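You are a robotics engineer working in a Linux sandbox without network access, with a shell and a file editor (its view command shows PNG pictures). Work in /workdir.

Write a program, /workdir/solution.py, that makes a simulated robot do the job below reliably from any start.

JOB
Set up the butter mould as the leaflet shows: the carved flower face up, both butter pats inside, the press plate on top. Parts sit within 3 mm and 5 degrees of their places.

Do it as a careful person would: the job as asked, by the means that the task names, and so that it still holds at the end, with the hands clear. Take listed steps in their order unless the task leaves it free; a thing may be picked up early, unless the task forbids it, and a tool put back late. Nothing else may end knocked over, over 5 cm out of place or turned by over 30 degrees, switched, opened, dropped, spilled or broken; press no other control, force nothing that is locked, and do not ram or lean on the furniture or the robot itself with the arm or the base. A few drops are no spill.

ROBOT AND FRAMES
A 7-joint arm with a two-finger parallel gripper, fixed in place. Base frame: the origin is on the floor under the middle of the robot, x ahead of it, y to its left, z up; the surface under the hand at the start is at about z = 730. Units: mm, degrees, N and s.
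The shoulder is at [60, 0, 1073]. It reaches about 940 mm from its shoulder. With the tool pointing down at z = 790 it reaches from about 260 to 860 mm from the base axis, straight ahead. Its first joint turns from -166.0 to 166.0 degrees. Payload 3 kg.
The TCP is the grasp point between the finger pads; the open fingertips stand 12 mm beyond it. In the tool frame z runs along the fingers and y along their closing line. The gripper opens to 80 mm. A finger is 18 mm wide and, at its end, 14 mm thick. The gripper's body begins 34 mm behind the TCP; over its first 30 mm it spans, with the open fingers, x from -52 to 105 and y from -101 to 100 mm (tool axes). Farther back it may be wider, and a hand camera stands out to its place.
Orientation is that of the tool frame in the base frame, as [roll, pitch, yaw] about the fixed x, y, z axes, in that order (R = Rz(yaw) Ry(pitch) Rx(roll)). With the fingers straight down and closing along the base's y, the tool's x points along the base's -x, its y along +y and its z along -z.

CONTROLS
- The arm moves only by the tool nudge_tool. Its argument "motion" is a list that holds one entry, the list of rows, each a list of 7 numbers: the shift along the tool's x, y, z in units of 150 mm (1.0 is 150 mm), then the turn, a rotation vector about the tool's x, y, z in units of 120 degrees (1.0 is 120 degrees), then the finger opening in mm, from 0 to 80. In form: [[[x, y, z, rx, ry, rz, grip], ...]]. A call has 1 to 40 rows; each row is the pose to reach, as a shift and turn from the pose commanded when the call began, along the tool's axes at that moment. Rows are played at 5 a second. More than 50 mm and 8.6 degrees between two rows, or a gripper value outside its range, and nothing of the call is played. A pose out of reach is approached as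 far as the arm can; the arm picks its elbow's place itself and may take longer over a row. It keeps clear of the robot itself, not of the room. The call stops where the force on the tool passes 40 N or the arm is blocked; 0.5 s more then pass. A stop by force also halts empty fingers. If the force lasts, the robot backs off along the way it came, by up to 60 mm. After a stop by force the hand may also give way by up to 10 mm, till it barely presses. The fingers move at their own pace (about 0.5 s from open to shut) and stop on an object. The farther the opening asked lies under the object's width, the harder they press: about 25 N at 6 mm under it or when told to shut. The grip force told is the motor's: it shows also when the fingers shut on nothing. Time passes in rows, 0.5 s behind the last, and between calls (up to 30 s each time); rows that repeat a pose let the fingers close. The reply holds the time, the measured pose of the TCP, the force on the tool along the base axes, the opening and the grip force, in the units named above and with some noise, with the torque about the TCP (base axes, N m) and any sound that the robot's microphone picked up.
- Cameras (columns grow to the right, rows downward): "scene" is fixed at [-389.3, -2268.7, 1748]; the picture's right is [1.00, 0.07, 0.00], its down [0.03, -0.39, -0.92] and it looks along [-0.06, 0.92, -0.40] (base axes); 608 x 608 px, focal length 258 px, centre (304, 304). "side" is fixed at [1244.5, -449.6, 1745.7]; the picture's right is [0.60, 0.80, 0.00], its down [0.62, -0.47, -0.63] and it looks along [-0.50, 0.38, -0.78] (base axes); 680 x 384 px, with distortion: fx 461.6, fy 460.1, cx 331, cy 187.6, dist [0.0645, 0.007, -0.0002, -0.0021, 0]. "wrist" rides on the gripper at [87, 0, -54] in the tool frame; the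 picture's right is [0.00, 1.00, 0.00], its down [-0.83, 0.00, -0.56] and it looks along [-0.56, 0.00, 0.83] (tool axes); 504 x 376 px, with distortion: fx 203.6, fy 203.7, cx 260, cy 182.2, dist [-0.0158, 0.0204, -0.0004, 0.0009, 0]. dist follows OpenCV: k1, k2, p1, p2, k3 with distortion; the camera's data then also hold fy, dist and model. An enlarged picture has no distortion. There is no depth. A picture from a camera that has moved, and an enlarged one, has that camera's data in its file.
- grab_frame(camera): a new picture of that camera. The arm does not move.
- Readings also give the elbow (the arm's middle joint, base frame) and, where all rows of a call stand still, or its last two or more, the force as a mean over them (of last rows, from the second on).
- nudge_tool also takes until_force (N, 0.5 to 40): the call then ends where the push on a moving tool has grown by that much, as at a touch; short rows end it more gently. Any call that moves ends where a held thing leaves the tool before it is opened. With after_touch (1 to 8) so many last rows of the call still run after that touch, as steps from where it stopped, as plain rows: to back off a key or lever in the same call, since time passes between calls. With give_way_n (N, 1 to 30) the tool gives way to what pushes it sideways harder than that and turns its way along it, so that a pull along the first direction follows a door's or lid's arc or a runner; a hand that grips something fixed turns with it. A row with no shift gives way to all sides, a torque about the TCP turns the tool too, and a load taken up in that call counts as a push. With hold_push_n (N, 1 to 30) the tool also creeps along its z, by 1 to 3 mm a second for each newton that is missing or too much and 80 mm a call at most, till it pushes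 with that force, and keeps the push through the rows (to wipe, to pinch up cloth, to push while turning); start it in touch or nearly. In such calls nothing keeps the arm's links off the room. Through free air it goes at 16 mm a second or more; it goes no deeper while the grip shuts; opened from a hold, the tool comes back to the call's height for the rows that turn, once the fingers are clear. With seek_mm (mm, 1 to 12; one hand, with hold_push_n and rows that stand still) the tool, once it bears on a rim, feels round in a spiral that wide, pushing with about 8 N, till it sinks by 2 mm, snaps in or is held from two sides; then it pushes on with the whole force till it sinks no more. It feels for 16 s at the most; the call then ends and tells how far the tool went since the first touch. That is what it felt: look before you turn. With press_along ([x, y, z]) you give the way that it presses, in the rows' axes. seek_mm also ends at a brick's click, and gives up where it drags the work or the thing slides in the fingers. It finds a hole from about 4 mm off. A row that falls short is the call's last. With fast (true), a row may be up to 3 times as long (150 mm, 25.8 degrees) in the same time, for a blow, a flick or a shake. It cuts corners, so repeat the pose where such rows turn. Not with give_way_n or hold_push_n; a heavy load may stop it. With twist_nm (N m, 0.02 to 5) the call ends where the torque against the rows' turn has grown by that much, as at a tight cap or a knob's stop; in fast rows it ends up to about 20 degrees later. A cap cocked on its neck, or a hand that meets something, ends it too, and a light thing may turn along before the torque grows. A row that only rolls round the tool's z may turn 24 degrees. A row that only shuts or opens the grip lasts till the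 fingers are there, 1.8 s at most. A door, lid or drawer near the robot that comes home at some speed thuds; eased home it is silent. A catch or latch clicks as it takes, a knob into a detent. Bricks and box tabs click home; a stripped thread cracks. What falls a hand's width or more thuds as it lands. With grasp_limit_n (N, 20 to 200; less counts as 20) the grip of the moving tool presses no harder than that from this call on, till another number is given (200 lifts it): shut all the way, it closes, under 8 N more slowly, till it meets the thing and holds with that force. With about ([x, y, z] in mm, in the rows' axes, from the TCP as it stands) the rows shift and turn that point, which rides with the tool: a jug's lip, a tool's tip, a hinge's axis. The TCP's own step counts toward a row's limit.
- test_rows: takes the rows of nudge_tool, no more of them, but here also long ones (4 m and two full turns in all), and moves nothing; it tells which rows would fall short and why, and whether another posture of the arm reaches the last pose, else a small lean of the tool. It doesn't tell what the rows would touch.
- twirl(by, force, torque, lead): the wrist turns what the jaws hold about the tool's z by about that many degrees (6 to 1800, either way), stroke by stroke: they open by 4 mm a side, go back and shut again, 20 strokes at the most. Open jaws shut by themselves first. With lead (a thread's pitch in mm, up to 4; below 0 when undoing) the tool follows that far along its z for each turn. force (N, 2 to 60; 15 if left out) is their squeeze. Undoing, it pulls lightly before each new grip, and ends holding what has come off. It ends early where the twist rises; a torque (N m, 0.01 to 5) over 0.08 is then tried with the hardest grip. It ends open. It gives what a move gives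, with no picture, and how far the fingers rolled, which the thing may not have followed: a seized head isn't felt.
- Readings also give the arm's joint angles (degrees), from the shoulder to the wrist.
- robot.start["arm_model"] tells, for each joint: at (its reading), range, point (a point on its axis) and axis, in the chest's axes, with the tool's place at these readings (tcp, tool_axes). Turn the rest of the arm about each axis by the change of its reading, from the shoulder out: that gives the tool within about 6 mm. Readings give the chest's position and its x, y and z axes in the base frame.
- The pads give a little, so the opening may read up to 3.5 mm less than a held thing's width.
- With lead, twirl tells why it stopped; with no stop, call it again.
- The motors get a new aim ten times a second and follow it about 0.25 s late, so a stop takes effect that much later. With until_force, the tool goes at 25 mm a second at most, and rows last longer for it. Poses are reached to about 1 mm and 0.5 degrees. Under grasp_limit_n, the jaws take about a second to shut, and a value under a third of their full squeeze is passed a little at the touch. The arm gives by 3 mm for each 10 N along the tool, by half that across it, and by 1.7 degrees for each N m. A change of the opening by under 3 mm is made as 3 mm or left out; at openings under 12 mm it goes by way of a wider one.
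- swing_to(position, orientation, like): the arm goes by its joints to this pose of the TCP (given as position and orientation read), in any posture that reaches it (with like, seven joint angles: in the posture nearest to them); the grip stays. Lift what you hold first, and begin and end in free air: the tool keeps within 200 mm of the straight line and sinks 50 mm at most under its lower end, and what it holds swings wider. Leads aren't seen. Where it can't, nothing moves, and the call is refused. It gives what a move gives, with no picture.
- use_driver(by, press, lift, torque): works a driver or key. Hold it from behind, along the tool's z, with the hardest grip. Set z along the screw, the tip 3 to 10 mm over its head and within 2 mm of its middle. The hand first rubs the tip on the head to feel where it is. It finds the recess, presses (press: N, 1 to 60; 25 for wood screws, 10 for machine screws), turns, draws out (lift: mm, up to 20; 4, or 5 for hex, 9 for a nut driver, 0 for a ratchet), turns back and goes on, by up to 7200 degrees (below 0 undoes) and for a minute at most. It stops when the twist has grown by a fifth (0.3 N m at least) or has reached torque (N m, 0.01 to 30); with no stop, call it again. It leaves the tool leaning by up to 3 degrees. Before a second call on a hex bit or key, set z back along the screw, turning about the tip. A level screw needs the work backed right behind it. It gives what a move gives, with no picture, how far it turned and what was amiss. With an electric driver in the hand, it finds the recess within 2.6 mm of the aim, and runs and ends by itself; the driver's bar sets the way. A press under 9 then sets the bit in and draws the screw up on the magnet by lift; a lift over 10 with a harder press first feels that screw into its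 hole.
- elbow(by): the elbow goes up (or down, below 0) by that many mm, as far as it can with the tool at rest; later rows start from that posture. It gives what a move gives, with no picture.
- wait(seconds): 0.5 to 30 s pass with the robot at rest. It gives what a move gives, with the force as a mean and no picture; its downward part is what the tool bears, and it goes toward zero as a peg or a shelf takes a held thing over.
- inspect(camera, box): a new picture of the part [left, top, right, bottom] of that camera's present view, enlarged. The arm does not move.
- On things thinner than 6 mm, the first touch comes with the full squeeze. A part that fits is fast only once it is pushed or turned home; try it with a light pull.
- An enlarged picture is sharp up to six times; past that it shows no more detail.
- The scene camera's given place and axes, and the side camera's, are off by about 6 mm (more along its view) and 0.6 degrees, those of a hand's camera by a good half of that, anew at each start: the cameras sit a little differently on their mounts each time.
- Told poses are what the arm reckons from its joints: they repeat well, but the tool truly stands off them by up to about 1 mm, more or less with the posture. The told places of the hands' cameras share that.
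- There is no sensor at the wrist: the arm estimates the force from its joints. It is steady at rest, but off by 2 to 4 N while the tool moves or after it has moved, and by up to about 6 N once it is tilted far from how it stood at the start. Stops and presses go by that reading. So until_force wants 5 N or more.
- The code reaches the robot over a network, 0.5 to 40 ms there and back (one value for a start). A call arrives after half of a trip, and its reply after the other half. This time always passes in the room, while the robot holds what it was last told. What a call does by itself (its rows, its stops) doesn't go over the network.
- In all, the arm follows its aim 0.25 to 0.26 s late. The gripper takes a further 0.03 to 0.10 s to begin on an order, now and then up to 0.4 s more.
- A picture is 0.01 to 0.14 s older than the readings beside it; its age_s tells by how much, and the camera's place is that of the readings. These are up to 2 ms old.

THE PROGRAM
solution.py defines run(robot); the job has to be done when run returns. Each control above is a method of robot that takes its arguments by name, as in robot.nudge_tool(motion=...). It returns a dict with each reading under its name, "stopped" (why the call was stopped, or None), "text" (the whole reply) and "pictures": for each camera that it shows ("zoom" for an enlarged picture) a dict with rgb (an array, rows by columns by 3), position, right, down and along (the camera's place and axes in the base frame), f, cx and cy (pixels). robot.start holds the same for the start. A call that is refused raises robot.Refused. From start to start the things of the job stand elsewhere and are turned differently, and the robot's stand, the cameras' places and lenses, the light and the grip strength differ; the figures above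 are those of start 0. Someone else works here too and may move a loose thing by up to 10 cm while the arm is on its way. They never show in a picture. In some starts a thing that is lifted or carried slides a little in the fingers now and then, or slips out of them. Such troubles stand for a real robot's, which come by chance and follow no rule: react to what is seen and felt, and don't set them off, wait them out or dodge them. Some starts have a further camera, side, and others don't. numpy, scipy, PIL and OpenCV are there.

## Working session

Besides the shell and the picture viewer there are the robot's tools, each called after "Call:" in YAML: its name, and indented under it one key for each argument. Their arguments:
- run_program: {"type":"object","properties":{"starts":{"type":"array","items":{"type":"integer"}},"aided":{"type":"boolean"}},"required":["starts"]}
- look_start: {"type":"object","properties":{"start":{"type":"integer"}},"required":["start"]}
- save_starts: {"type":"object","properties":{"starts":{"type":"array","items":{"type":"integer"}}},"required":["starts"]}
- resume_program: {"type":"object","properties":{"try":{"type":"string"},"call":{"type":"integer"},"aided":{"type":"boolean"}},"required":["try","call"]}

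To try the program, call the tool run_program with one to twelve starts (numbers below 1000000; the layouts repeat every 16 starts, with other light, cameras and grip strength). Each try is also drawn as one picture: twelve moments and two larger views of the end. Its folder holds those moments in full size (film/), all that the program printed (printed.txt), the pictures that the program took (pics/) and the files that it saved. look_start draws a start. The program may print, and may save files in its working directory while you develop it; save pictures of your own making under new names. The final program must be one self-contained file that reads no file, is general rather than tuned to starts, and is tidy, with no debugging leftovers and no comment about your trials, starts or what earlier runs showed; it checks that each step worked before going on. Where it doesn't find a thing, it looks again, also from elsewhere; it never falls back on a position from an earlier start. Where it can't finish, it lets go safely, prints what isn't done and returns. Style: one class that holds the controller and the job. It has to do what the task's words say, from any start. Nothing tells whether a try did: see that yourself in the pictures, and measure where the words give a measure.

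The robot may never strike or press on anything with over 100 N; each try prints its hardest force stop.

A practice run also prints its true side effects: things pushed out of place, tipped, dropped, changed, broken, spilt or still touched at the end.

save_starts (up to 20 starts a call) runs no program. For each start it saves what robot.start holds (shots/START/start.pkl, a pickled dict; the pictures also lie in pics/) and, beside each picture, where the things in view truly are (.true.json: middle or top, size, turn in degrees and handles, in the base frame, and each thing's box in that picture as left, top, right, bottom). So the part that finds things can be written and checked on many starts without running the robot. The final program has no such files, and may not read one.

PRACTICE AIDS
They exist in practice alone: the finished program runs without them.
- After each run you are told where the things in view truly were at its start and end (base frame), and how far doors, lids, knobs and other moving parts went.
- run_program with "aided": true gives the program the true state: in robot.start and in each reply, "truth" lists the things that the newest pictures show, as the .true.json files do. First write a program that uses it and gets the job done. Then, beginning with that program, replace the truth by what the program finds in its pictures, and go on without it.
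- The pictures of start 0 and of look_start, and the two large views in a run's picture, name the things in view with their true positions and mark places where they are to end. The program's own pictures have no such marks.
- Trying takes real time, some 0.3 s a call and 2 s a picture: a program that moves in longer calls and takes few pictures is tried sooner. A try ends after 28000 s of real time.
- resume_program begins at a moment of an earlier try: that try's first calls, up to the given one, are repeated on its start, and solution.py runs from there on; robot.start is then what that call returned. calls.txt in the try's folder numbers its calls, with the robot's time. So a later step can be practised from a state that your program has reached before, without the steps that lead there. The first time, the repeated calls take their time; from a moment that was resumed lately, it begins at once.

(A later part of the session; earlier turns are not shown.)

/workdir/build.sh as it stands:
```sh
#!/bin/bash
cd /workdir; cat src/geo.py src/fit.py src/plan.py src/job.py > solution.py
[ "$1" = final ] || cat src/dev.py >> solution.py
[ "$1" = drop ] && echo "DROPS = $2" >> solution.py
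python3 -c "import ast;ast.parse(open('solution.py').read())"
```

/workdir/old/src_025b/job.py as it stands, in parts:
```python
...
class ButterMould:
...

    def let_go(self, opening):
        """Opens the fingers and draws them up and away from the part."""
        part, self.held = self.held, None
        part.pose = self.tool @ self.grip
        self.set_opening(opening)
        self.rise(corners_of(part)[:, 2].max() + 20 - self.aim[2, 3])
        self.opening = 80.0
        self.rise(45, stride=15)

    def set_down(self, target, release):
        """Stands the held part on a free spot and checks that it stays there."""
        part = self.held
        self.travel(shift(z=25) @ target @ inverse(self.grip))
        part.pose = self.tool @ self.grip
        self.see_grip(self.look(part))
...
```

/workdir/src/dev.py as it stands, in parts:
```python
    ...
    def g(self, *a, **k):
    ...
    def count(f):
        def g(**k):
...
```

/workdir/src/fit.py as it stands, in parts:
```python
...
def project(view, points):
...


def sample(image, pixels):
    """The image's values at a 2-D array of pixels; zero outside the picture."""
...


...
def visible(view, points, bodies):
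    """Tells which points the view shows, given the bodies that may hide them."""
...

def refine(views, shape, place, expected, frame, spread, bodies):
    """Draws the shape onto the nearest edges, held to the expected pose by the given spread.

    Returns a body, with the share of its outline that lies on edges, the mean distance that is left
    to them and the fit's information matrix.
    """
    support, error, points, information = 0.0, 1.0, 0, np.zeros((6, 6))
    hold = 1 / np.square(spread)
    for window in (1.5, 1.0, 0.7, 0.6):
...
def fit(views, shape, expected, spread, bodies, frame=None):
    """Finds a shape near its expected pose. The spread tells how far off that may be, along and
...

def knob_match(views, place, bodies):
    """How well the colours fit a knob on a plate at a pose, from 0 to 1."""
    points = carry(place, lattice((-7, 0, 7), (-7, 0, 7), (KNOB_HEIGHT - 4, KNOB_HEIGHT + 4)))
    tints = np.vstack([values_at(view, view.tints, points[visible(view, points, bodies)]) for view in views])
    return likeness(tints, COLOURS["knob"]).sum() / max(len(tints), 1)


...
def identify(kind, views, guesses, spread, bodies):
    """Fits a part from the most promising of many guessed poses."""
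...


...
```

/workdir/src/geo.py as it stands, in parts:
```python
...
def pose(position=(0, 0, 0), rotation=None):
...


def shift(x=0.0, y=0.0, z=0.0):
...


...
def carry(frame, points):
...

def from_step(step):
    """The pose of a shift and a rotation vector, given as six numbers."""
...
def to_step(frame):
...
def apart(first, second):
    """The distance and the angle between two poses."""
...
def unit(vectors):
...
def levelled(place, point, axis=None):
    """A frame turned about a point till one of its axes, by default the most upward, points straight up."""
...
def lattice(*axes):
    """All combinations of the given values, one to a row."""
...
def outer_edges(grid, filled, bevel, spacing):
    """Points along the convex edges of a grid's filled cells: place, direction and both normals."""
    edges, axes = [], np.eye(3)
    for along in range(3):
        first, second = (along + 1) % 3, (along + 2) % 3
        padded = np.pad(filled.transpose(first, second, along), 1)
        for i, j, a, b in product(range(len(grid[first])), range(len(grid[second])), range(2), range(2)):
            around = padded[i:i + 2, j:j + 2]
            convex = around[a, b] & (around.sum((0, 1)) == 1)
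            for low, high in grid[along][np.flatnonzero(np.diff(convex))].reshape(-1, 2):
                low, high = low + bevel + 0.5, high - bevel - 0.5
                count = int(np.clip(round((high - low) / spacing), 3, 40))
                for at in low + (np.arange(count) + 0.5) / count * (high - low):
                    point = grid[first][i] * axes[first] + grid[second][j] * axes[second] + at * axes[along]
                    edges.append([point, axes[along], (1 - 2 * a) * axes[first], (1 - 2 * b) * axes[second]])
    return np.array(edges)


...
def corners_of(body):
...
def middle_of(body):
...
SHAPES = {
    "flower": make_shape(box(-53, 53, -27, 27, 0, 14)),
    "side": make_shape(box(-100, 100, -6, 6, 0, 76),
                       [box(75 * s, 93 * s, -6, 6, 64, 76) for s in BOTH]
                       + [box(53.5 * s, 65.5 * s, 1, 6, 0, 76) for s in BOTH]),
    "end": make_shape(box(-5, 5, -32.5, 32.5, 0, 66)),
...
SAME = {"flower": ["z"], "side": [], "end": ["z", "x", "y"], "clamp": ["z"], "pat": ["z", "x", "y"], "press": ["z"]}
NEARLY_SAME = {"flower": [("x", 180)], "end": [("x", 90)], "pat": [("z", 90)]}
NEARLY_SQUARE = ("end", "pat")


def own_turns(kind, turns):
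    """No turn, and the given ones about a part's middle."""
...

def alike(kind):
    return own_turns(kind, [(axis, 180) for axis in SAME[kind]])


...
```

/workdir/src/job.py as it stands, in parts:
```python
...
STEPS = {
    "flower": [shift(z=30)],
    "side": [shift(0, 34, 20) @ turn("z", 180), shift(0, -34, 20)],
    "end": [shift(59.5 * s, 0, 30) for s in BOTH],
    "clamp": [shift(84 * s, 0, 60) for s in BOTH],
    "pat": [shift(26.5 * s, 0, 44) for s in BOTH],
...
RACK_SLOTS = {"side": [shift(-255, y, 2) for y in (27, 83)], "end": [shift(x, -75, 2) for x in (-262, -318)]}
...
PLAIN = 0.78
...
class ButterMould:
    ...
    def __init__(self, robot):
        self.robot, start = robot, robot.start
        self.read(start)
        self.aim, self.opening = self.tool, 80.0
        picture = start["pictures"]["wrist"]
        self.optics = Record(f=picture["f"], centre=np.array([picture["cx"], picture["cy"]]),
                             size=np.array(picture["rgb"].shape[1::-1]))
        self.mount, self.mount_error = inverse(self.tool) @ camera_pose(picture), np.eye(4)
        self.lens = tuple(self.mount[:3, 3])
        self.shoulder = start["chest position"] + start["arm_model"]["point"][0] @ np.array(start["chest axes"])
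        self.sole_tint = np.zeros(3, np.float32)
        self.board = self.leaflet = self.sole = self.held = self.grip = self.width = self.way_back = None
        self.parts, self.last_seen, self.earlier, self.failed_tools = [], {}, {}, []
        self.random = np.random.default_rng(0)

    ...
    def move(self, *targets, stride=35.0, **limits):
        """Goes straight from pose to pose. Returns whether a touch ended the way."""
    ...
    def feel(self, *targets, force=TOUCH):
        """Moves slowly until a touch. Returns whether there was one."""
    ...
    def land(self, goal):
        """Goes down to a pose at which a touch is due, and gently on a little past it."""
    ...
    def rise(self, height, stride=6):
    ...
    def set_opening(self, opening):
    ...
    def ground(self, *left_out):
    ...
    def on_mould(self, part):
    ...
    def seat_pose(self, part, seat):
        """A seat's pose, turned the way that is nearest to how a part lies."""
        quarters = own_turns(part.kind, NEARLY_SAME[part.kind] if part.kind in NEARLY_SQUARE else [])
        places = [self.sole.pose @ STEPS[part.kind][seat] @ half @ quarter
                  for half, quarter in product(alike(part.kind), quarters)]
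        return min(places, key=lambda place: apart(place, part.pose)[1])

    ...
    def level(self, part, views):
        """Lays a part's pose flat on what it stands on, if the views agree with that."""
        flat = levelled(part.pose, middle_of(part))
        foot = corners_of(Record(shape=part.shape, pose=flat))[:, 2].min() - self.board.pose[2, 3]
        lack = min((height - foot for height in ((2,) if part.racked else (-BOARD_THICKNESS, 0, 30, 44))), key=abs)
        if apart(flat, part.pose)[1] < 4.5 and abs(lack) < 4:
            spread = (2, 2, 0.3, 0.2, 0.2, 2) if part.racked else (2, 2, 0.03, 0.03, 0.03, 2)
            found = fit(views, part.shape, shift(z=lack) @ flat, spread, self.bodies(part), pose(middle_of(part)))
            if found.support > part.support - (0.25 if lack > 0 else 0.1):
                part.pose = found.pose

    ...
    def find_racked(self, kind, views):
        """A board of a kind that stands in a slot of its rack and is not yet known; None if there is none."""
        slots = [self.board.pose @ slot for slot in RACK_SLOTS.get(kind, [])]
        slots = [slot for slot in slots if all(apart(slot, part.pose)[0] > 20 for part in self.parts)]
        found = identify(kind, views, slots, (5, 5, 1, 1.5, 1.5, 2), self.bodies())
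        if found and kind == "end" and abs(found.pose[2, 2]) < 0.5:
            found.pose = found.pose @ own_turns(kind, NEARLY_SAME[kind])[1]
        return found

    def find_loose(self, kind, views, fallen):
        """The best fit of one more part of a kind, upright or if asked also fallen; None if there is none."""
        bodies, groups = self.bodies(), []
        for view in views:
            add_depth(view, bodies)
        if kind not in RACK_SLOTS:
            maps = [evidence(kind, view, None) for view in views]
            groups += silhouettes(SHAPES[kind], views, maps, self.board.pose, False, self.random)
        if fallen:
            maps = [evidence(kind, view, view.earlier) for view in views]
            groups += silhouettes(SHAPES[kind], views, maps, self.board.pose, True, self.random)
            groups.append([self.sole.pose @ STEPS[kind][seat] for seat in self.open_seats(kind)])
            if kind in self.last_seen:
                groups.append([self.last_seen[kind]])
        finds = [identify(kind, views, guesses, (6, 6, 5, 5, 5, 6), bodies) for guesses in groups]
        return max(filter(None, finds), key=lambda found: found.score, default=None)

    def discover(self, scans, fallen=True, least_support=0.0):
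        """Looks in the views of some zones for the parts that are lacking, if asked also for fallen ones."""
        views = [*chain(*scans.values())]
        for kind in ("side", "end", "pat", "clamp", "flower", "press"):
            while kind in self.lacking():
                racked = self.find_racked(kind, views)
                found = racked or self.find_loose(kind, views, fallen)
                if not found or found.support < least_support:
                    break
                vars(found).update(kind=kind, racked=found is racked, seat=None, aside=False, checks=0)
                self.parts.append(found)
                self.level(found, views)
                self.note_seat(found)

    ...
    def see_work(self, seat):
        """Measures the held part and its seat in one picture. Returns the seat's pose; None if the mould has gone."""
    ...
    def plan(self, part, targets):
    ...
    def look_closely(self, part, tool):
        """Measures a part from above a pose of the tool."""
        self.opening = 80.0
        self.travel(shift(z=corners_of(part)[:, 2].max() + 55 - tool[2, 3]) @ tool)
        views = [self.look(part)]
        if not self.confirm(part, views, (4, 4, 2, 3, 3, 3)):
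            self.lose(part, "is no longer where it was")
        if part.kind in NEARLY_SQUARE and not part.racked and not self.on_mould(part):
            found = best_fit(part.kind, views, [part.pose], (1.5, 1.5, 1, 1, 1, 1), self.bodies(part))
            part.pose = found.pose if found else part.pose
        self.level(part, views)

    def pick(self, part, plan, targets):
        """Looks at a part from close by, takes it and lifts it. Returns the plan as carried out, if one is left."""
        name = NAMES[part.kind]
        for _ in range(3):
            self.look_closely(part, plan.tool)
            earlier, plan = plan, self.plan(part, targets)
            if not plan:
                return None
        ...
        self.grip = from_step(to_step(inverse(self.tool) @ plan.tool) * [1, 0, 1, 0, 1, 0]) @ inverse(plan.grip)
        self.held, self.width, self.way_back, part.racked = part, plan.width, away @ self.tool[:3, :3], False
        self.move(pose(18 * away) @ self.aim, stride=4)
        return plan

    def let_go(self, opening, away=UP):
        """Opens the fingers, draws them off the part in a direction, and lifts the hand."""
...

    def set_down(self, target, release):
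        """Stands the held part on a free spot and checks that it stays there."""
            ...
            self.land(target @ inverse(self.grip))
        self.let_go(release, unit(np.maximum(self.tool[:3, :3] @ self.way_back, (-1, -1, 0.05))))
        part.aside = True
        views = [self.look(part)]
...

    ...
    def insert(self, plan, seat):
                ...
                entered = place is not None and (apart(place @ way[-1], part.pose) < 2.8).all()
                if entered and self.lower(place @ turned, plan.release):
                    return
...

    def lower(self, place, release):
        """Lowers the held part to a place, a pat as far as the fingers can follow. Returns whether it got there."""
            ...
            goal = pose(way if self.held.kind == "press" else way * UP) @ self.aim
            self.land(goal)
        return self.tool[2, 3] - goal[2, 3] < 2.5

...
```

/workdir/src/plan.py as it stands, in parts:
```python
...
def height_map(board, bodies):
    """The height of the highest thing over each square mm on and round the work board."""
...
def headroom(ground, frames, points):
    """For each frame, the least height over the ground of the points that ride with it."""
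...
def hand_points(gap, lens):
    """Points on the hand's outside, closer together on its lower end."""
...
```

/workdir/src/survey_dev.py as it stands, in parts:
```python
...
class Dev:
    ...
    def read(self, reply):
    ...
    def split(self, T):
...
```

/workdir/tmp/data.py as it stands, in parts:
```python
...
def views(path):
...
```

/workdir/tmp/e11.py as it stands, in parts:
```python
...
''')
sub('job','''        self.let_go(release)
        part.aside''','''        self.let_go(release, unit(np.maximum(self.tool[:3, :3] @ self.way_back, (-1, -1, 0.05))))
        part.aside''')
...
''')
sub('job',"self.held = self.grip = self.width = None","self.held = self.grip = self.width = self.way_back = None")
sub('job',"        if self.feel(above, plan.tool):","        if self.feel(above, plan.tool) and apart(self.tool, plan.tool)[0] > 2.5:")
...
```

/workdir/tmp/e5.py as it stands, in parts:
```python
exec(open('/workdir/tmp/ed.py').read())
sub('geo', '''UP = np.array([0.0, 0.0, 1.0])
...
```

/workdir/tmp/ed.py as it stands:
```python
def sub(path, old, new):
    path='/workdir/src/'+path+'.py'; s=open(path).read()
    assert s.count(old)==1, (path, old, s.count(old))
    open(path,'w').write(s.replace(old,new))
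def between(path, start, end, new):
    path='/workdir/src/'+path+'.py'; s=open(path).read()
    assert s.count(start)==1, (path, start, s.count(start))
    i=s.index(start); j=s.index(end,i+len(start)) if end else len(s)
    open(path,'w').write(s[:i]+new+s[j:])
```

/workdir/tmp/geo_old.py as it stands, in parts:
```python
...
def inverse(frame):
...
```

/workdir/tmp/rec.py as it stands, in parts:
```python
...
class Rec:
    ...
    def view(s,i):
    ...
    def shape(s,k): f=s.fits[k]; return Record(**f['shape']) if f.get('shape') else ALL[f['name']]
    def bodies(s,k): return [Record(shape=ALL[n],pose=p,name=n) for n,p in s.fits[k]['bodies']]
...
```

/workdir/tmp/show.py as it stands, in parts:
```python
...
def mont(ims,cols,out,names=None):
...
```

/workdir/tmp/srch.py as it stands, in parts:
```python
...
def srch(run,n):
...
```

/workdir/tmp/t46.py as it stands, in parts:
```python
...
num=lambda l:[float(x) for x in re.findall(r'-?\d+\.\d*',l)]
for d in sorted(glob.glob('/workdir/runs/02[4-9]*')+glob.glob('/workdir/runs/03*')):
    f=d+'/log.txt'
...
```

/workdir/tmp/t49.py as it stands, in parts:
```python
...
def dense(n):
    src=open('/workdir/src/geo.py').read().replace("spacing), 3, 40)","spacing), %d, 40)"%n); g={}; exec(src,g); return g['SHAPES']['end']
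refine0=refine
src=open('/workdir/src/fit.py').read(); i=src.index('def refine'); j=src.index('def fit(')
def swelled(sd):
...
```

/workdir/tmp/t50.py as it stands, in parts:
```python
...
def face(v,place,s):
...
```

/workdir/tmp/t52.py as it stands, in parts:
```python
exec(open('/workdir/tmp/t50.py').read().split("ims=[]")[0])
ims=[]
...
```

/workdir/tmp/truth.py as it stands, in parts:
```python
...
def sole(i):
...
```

```bash
cd /workdir && export OMP_NUM_THREADS=1 && cp -r src old/src_031 && cat > tmp/e6.py <<'E'
exec(open('/workdir/tmp/ed.py').read())
# --- end board: grain instead of size
sub('geo','''NEARLY_SAME = {"flower": [("x", 180)], "end": [("x", 90)], "pat": [("z", 90)]}
NEARLY_SQUARE = ("end", "pat")
''','''NEARLY_SAME = {"flower": [("x", 180)], "pat": [("z", 90)]}
''')
sub('geo','''def alike(kind):''','''def quarter_turned(end):
    """The pose of an end board, which is nearly square, with its width and height swapped."""
    return end.pose @ own_turns("end", [("x", 90)])[1]


def alike(kind):''')
sub('fit','''def knob_match(''','''def grain_agrees(view, body, bodies):
    """Whether the grain of an end board runs along its width, as it should, as far as a view shows its face."""
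    sight = unit(carry(inverse(body.pose), view.camera[:3, 3]) - body.shape.middle)
    across = np.arange(-27.5, 28, 0.5)
    points = carry(body.pose, body.shape.middle + lattice([5.3 * np.sign(sight[0])], across, across))
    shown = visible(view, points, bodies).reshape(len(across), -1).astype(np.float32)
    light = np.log(sample(view.image, project(view, points).reshape(*shown.shape, 2)).sum(-1) + 10)
    stripes = []
    for picture, hidden in ((light, 1 - shown), (light.T, 1 - shown.T)):
        slopes = np.ma.array(gaussian_filter1d(picture, 2, order=1), mask=cv2.dilate(hidden, np.ones((9, 9))))
        lines = np.ma.median(slopes, axis=0)[slopes.count(0) > 30].compressed()
        stripes.append(np.median(np.abs(lines - np.median(lines))) if len(lines) > 25 else np.nan)
    return not (abs(sight[0]) > 0.5 and stripes[1] > 1.6 * stripes[0])


def knob_match(''')
sub('job','''NEARLY_SAME[part.kind] if part.kind in NEARLY_SQUARE else [])''','''NEARLY_SAME["pat"] if part.kind == "pat" else [])''')
sub('job','''        found = identify(kind, views, slots, (5, 5, 1, 1.5, 1.5, 2), self.bodies())
        if found and kind == "end" and abs(found.pose[2, 2]) < 0.5:
            found.pose = found.pose @ own_turns(kind, NEARLY_SAME[kind])[1]
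        return found
''','''        return identify(kind, views, slots, (5, 5, 1, 1.5, 1.5, 2), self.bodies())
''')
sub('job','''                vars(found).update(kind=kind, racked=found is racked, seat=None, aside=False, checks=0)
''','''                if kind == "end" and abs(found.pose[2, 1]) > abs(found.pose[2, 2]):
                    found.pose = quarter_turned(found)
                vars(found).update(kind=kind, racked=found is racked, seat=None, aside=False, checks=0)
''')
sub('job','''        if part.kind in NEARLY_SQUARE and not part.racked and not self.on_mould(part):
''','''        if part.kind == "end" and not grain_agrees(views[0], part, self.bodies(part)):
            part.pose = quarter_turned(part)
        if part.kind == "pat" and not self.on_mould(part):
''')
# --- level on what is really there
between('job','''        foot = corners_of(Record(shape=part.shape, pose=flat))''','''            spread = (2, 2, 0.3''','''        foot, middle = corners_of(Record(shape=part.shape, pose=flat))[:, 2].min(), middle_of(part)
        if part.racked:
            lack = (self.board.pose @ RACK_SLOTS[part.kind][0])[2, 3] - foot
        else:
            lack = middle[2] - headroom(self.ground(part), np.eye(4), middle[None]) - foot
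        if apart(flat, part.pose)[1] < 4.5 and -4 < lack < 7:
''')
sub('job','''spread, self.bodies(part), pose(middle_of(part)))''','''spread, self.bodies(part), pose(middle))''')
# --- lengthwise search for doubtful finds
sub('job','''        return max(filter(None, finds), key=lambda found: found.score, default=None)
''','''        for found in [found for found in finds if found and found.support < PLAIN]:
            along = np.eye(3)[np.ptp(found.shape.bounds, axis=0).argmax()]
            guesses = [found.pose @ pose(share * along * np.ptp(found.shape.bounds, axis=0))
                       for share in np.linspace(-0.45, 0.45, 19)]
            finds.append(identify(kind, views, guesses, (6, 6, 3, 2, 2, 2), bodies))
        return max(filter(None, finds), key=lambda found: found.score, default=None)
''')
# --- letting go
between('job','''    def let_go(''','''    def set_down(''','''    def let_go(self, opening):
        """Opens the fingers, draws them out from under the part if need be, and lifts the hand."""
        part, self.held = self.held, None
        part.pose = self.tool @ self.grip
        self.set_opening(opening)
        retreat = np.array([self.aim @ shift(z=-back) for back in range(0, 61, 5)])
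        free = headroom(height_map(self.board.pose, [part]), retreat, hand_points(opening, self.lens)) > -3
        if not free[0]:
            self.move(retreat[min(free.argmax() + 1, 12) if free.any() else -1], stride=6)
        self.rise(max(corners_of(part)[:, 2].max() + 20 - self.aim[2, 3], 2))
        self.opening = 80.0
        self.rise(45, stride=15)

''')
sub('job','''        self.let_go(release, unit(np.maximum(self.tool[:3, :3] @ self.way_back, (-1, -1, 0.05))))
''','''        self.let_go(release)
''')
sub('job','''self.grip = self.width = self.way_back = None''','''self.grip = self.width = None''')
sub('job','''        self.held, self.width, self.way_back, part.racked = part, plan.width, away @ self.tool[:3, :3], False
''','''        self.held, self.width, part.racked, part.aside = part, plan.width, False, False
''')
# --- guiding an end board
sub('job','''self.lower(place @ turned, plan.release):''','''self.lower(place @ turned, seat, plan.release):''')
sub('job','''    def lower(self, place, release):''','''    def guide_down(self, goal, seat):
        """Takes an end board down its grooves in stages, each time away from a side board that it makes lean.

        Returns the tool's goal, so corrected.
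        """
        for height in (52, 32, 14):
            if self.feel(shift(z=height) @ goal):
                break
            place, middle = self.see_work(seat), self.sole.pose @ STEPS["end"][seat]
            if place is not None:
                lean = 2 * (inverse(middle) @ place)[1, 3] / SHAPES["side"].bounds[1, 2]
                goal = pose(-lean * (height + 18) * middle[:3, 1]) @ goal
        return goal

    def lower(self, place, seat, release):''')
sub('job','''            self.land(goal)
        return self.tool''','''            self.land(self.guide_down(goal, seat) if self.held.kind == "end" else goal)
        return self.tool''')
E
python3 tmp/e6.py && ./build.sh && python3 tmp/unused.py | cut -c1-200; cat > tmp/t53.py <<'E'
exec(open('/workdir/tmp/rec.py').read().split("if __name__")[0])
import glob,os
for d in sorted(glob.glob('/workdir/runs/02[5-9]*')+glob.glob('/workdir/runs/03*')):
    if not os.path.exists(d+'/rec.pkl'): continue
    run=os.path.basename(d); r=Rec(run); out=[]
    for k,f in enumerate(r.fits):
        if f['name']=='end' and tuple(f['spread'])==(4, 4, 2, 3, 3, 3):
            v=r.view(f['views'][0]); b=Record(shape=SHAPES['end'],pose=f['pose']); q=Record(shape=b.shape,pose=quarter_turned(b))
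            a=grain_agrees(v,b,r.bodies(k)),grain_agrees(v,q,r.bodies(k))
            if abs(b.pose[2,0])>0.3 or not all(a): out.append('#%d up%.1f %d%d'%(k,abs(b.pose[2,0]),*a))
    if out: print(run,*out[:8])
E
python3 tmp/t53.py; cat tmp/srch.py
```

```text
unused ['run', '__init__']
run {'PATIENCE'}
attrs [None]
025_start16 #187 up1.0 10 #687 up0.4 11 #752 up0.3 11 #817 up0.4 11 #882 up0.3 11
025_start19 #203 up0.7 11 #389 up0.4 11 #392 up0.3 11 #617 up0.6 11 #738 up1.0 10
026_start17 #186 up1.0 10 #190 up1.0 10 #197 up1.0 10 #207 up1.0 01 #211 up1.0 10 #221 up1.0 01 #231 up1.0 01 #235 up1.0 10
026_start19 #179 up0.9 10
026_start22 #183 up1.0 10 #187 up1.0 10 #191 up1.0 01 #195 up1.0 01 #208 up1.0 10 #215 up1.0 01 #219 up1.0 10 #223 up1.0 10
027_start16 #264 up1.0 10
027_start22 #360 up0.9 11 #392 up0.9 01 #412 up0.9 11 #432 up0.9 11 #452 up0.9 01 #474 up0.9 11 #494 up0.9 11 #514 up0.9 11
030_start16 #232 up0.5 11
030_start19 #385 up0.9 11
031_start18 #253 up0.9 10 #331 up1.0 10 #362 up1.0 10 #387 up1.0 10 #412 up1.0 10 #437 up1.0 10 #440 up1.0 10 #448 up1.0 10
031_start25 #430 up1.0 10
# replay a recorded search: srch(run, n) -> job, kind, views
exec(open('/workdir/tmp/st.py').read())
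def srch(run,n):
    b=Rec(run); S=b.d['searches'][n]
    J=ButterMould.__new__(ButterMould); vars(J).update(pickle.loads(S['state']))
    for p in J.parts: p.shape=SHAPES[p.kind]
    V=[]
    for i,cam,e in S['views']:
        v=b.view(i); v.camera=cam; v.earlier=None
        if e:
            v.earlier=b.view(e[0]); v.earlier.camera=e[1]; add_depth(v.earlier,[Record(shape=ALL[k],pose=p) for k,p in e[2]])
        V.append(v)
    return b,J,S['kind'],V
def show(J,kind,V,found,which=None,scale=1.0,cols=3):
    ims=[]
    for v in V if which is None else [V[i] for i in which]:
        add_depth(v,J.bodies()); e=evidence(kind,v,v.earlier); im=v.rgb.copy()
        for f,c in zip(found,((0,255,0),(255,0,255),(0,255,255))): im=draw(v,[f],J.bodies(),im,c)
        m=np.dstack([np.clip(e,0,1),np.clip(e,0,1),np.clip(-e,0,1)*.6])*255
        ims+= [(im,m.astype(np.uint8))]
    ims=[a for a,_ in ims]+[m for _,m in ims]
    mont([cv2.resize(i[::-1,::-1],None,fx=scale,fy=scale,interpolation=cv2.INTER_AREA) for i in ims],cols,'/workdir/tmp/a.png')
if __name__=='__main__':
    b,J,kind,V=srch(sys.argv[1],int(sys.argv[2])); print([(i,s['kind'],s['call']) for i,s in enumerate(b.d['searches'])][:8],len(V))
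    t=time.time(); f=J.find_loose(kind,V,True); print(kind,f and (middle_of(f),to_step(inverse(J.sole.pose)@f.pose),f.support,f.colour,f.error),time.time()-t)
    show(J,kind,V,[f] if f else [],[int(a) for a in sys.argv[3].split(',')],0.9)
```

```bash
cd /workdir && export OMP_NUM_THREADS=1 && cat > tmp/t54.py <<'E'
exec(open('/workdir/tmp/t50.py').read().split("ims=[]")[0])
s=open('/workdir/src/fit.py').read(); s=s[s.index('def grain_agrees'):s.index('def knob_match')].replace('return not (abs(sight[0]) > 0.5 and stripes[1] > 1.6 * stripes[0])','return sight[0],stripes[0]*1e3,stripes[1]*1e3'); exec(s)
ims=[]
for run,ks in (('027_start22',(360,392,412,452)),('030_start19',(385,)),('025_start19',(203,617,738)),('026_start22',(183,191)),('026_start19',(179,)),('030_start16',(232,))):
    r=Rec(run)
    for k in ks:
        f=r.fits[k]; v=r.view(f['views'][0]); g=grain_agrees(v,Record(shape=SHAPES['end'],pose=f['pose']),r.bodies(k)); print(run,k,np.array(g),round(f['support'],2))
        ims.append(face(v,f['pose'],np.sign(g[0])))
mont(ims,4,'/workdir/tmp/a.png')
E
python3 tmp/t54.py; cat > tmp/t55.py <<'E'
exec(open('/workdir/tmp/srch.py').read().split("if __name__")[0])
b=Rec('031_start19'); ns=[i for i,s in enumerate(b.d['searches']) if s['kind']=='side']
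for n in ns[0:1]+ns[3:12:7]:
    b,J,kind,V=srch('031_start19',n); t=time.time(); f=J.find_loose(kind,V,True); print(n,len(V),f and (to_step(inverse(J.sole.pose)@f.pose),round(f.support,2)),round(time.time()-t))
E
python3 tmp/t55.py
```

```text
027_start22 360 [0.65 0.83 1.27] 0.96
027_start22 392 [0.65 0.76 1.26] 0.96
027_start22 412 [0.65 0.8  1.2 ] 0.96
027_start22 452 [0.65 0.82 1.32] 0.96
030_start19 385 [0.45 2.94 0.55] 0.95
025_start19 203 [-0.41  0.2   0.4 ] 0.37
025_start19 617 [0.18 6.75 0.6 ] 0.47
025_start19 738 [-0.54  3.33  0.8 ] 0.56
026_start22 183 [0.85 3.94 0.99] 0.99
026_start22 191 [0.95 0.7  2.8 ] 0.99
026_start19 179 [1.   3.48 0.37] 0.95
030_start16 232 [-0.15  1.14  1.8 ] 0.98
1 6 None 24
4 15 None 54
11 15 (array([-107.43,    3.97,   32.78,   -0.06,  -11.22,   -0.39]), np.float64(0.9)) 42
```

View /workdir/tmp/a.png

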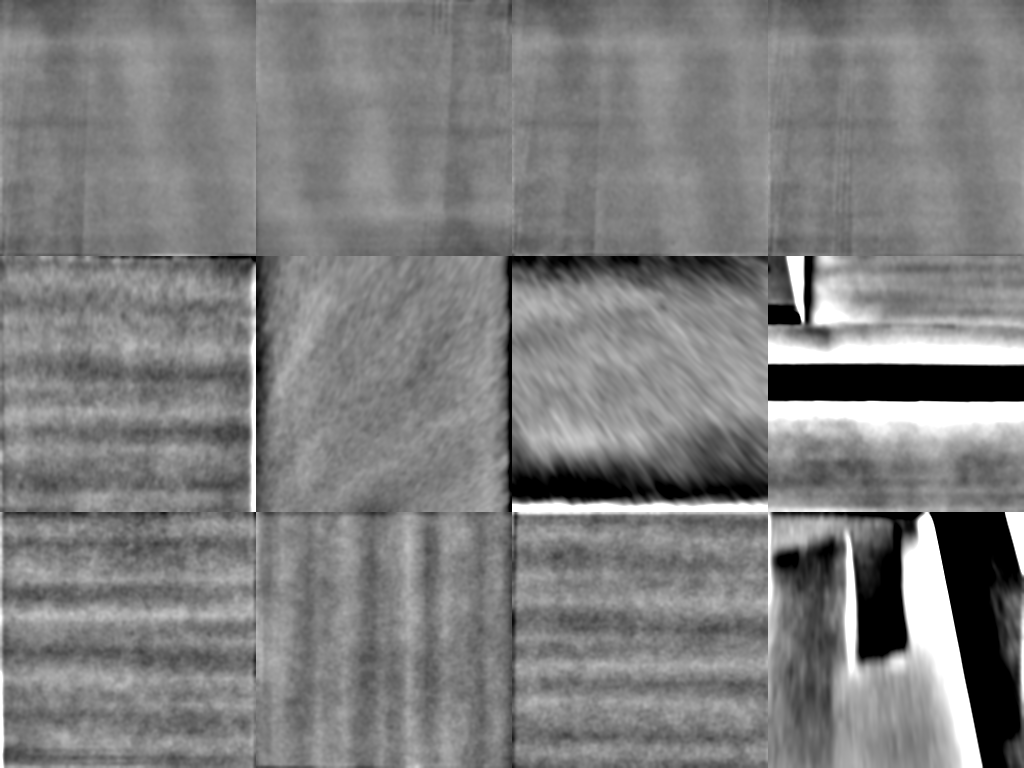

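```bash
cd /workdir && export OMP_NUM_THREADS=1 && sed -i 's/stripes\[1\] > 1.6 \* stripes\[0\]/stripes[1] > 2.2 * stripes[0]/' src/fit.py && cat > tmp/t56.py <<'E'
exec(open('/workdir/tmp/rec.py').read().split("if __name__")[0])
import glob,os
def dense(n):
    src=open('/workdir/src/geo.py').read().replace("spacing), 3, 40)","spacing), %d, 40)"%n); g={}; exec(src,g); return g['SHAPES']['end']
S=[SHAPES['end'],dense(7)]; rng=np.random.default_rng(1); res=[]
for d in sorted(glob.glob('/workdir/runs/02[4-9]*')+glob.glob('/workdir/runs/03*')):
    if not os.path.exists(d+'/rec.pkl'): continue
    run=os.path.basename(d); r=Rec(run); n=0
    for k,f in enumerate(r.fits):
        if f['name']=='end' and tuple(f['spread'])==(4, 4, 2, 3, 3, 3) and abs(f['pose'][2,2])>0.995 and f['support']>0.85 and n<3:
            n+=1; v=r.view(f['views'][0]); B=r.bodies(k); out=[]
            P=[from_step(rng.normal(size=6)*(1.5,3,0.7,0.7,0.7,1)) for _ in range(5)]
            for s in S:
                ys=[]
                for p in P:
                    e=f['expected']@p; a=fit([v],s,e,(4,4,2,3,3,3),B,pose(carry(e,s.middle)))
                    mid=middle_of(a); flat=levelled(a.pose,mid); flat=shift(z=carry(f['expected'],s.middle)[2]-mid[2])@flat
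                    b=fit([v],s,flat,(2,2,.3,.2,.2,2),B,pose(mid)); 
                    if b.support<a.support-0.1: b=a
                    ys.append(carry(inverse(f['expected']),middle_of(b))[1])
                out.append(ys)
            res.append(out)
res=np.array(res); print(len(res))
for i in range(2): print('sd within',res[:,i].std(1).mean(),'share >2mm from own median',(np.abs(res[:,i]-np.median(res[:,i],1)[:,None])>2).mean(),'>2 from expected',(np.abs(res[:,i])>2).mean(),'median abs',np.median(np.abs(res[:,i])))
E
python3 tmp/t56.py
```

```text
64
sd within 0.4899306997219384 share >2mm from own median 0.05625 >2 from expected 0.16875 median abs 0.5277869210972312
sd within 0.32277768383297534 share >2mm from own median 0.0375 >2 from expected 0.1125 median abs 0.5678685574932842
```

```bash
cd /workdir && ls && wc -l src/*.py && cat build.sh && ls runs | tail -12
```

```text
build.sh
old
pics
runs
shots
solution.py
src
start0
tmp
   129 src/dev.py
   450 src/fit.py
   260 src/geo.py
   835 src/job.py
   314 src/plan.py
   115 src/survey_dev.py
  2103 total
#!/bin/bash
cd /workdir; cat src/geo.py src/fit.py src/plan.py src/job.py > solution.py
[ "$1" = final ] || cat src/dev.py >> solution.py
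[ "$1" = drop ] && echo "DROPS = $2" >> solution.py
python3 -c "import ast;ast.parse(open('solution.py').read())"
028_start21
028_start23
028_start24
029_start21
030_start16
030_start17
030_start19
030_start22
031_start17
031_start18
031_start19
031_start25
```

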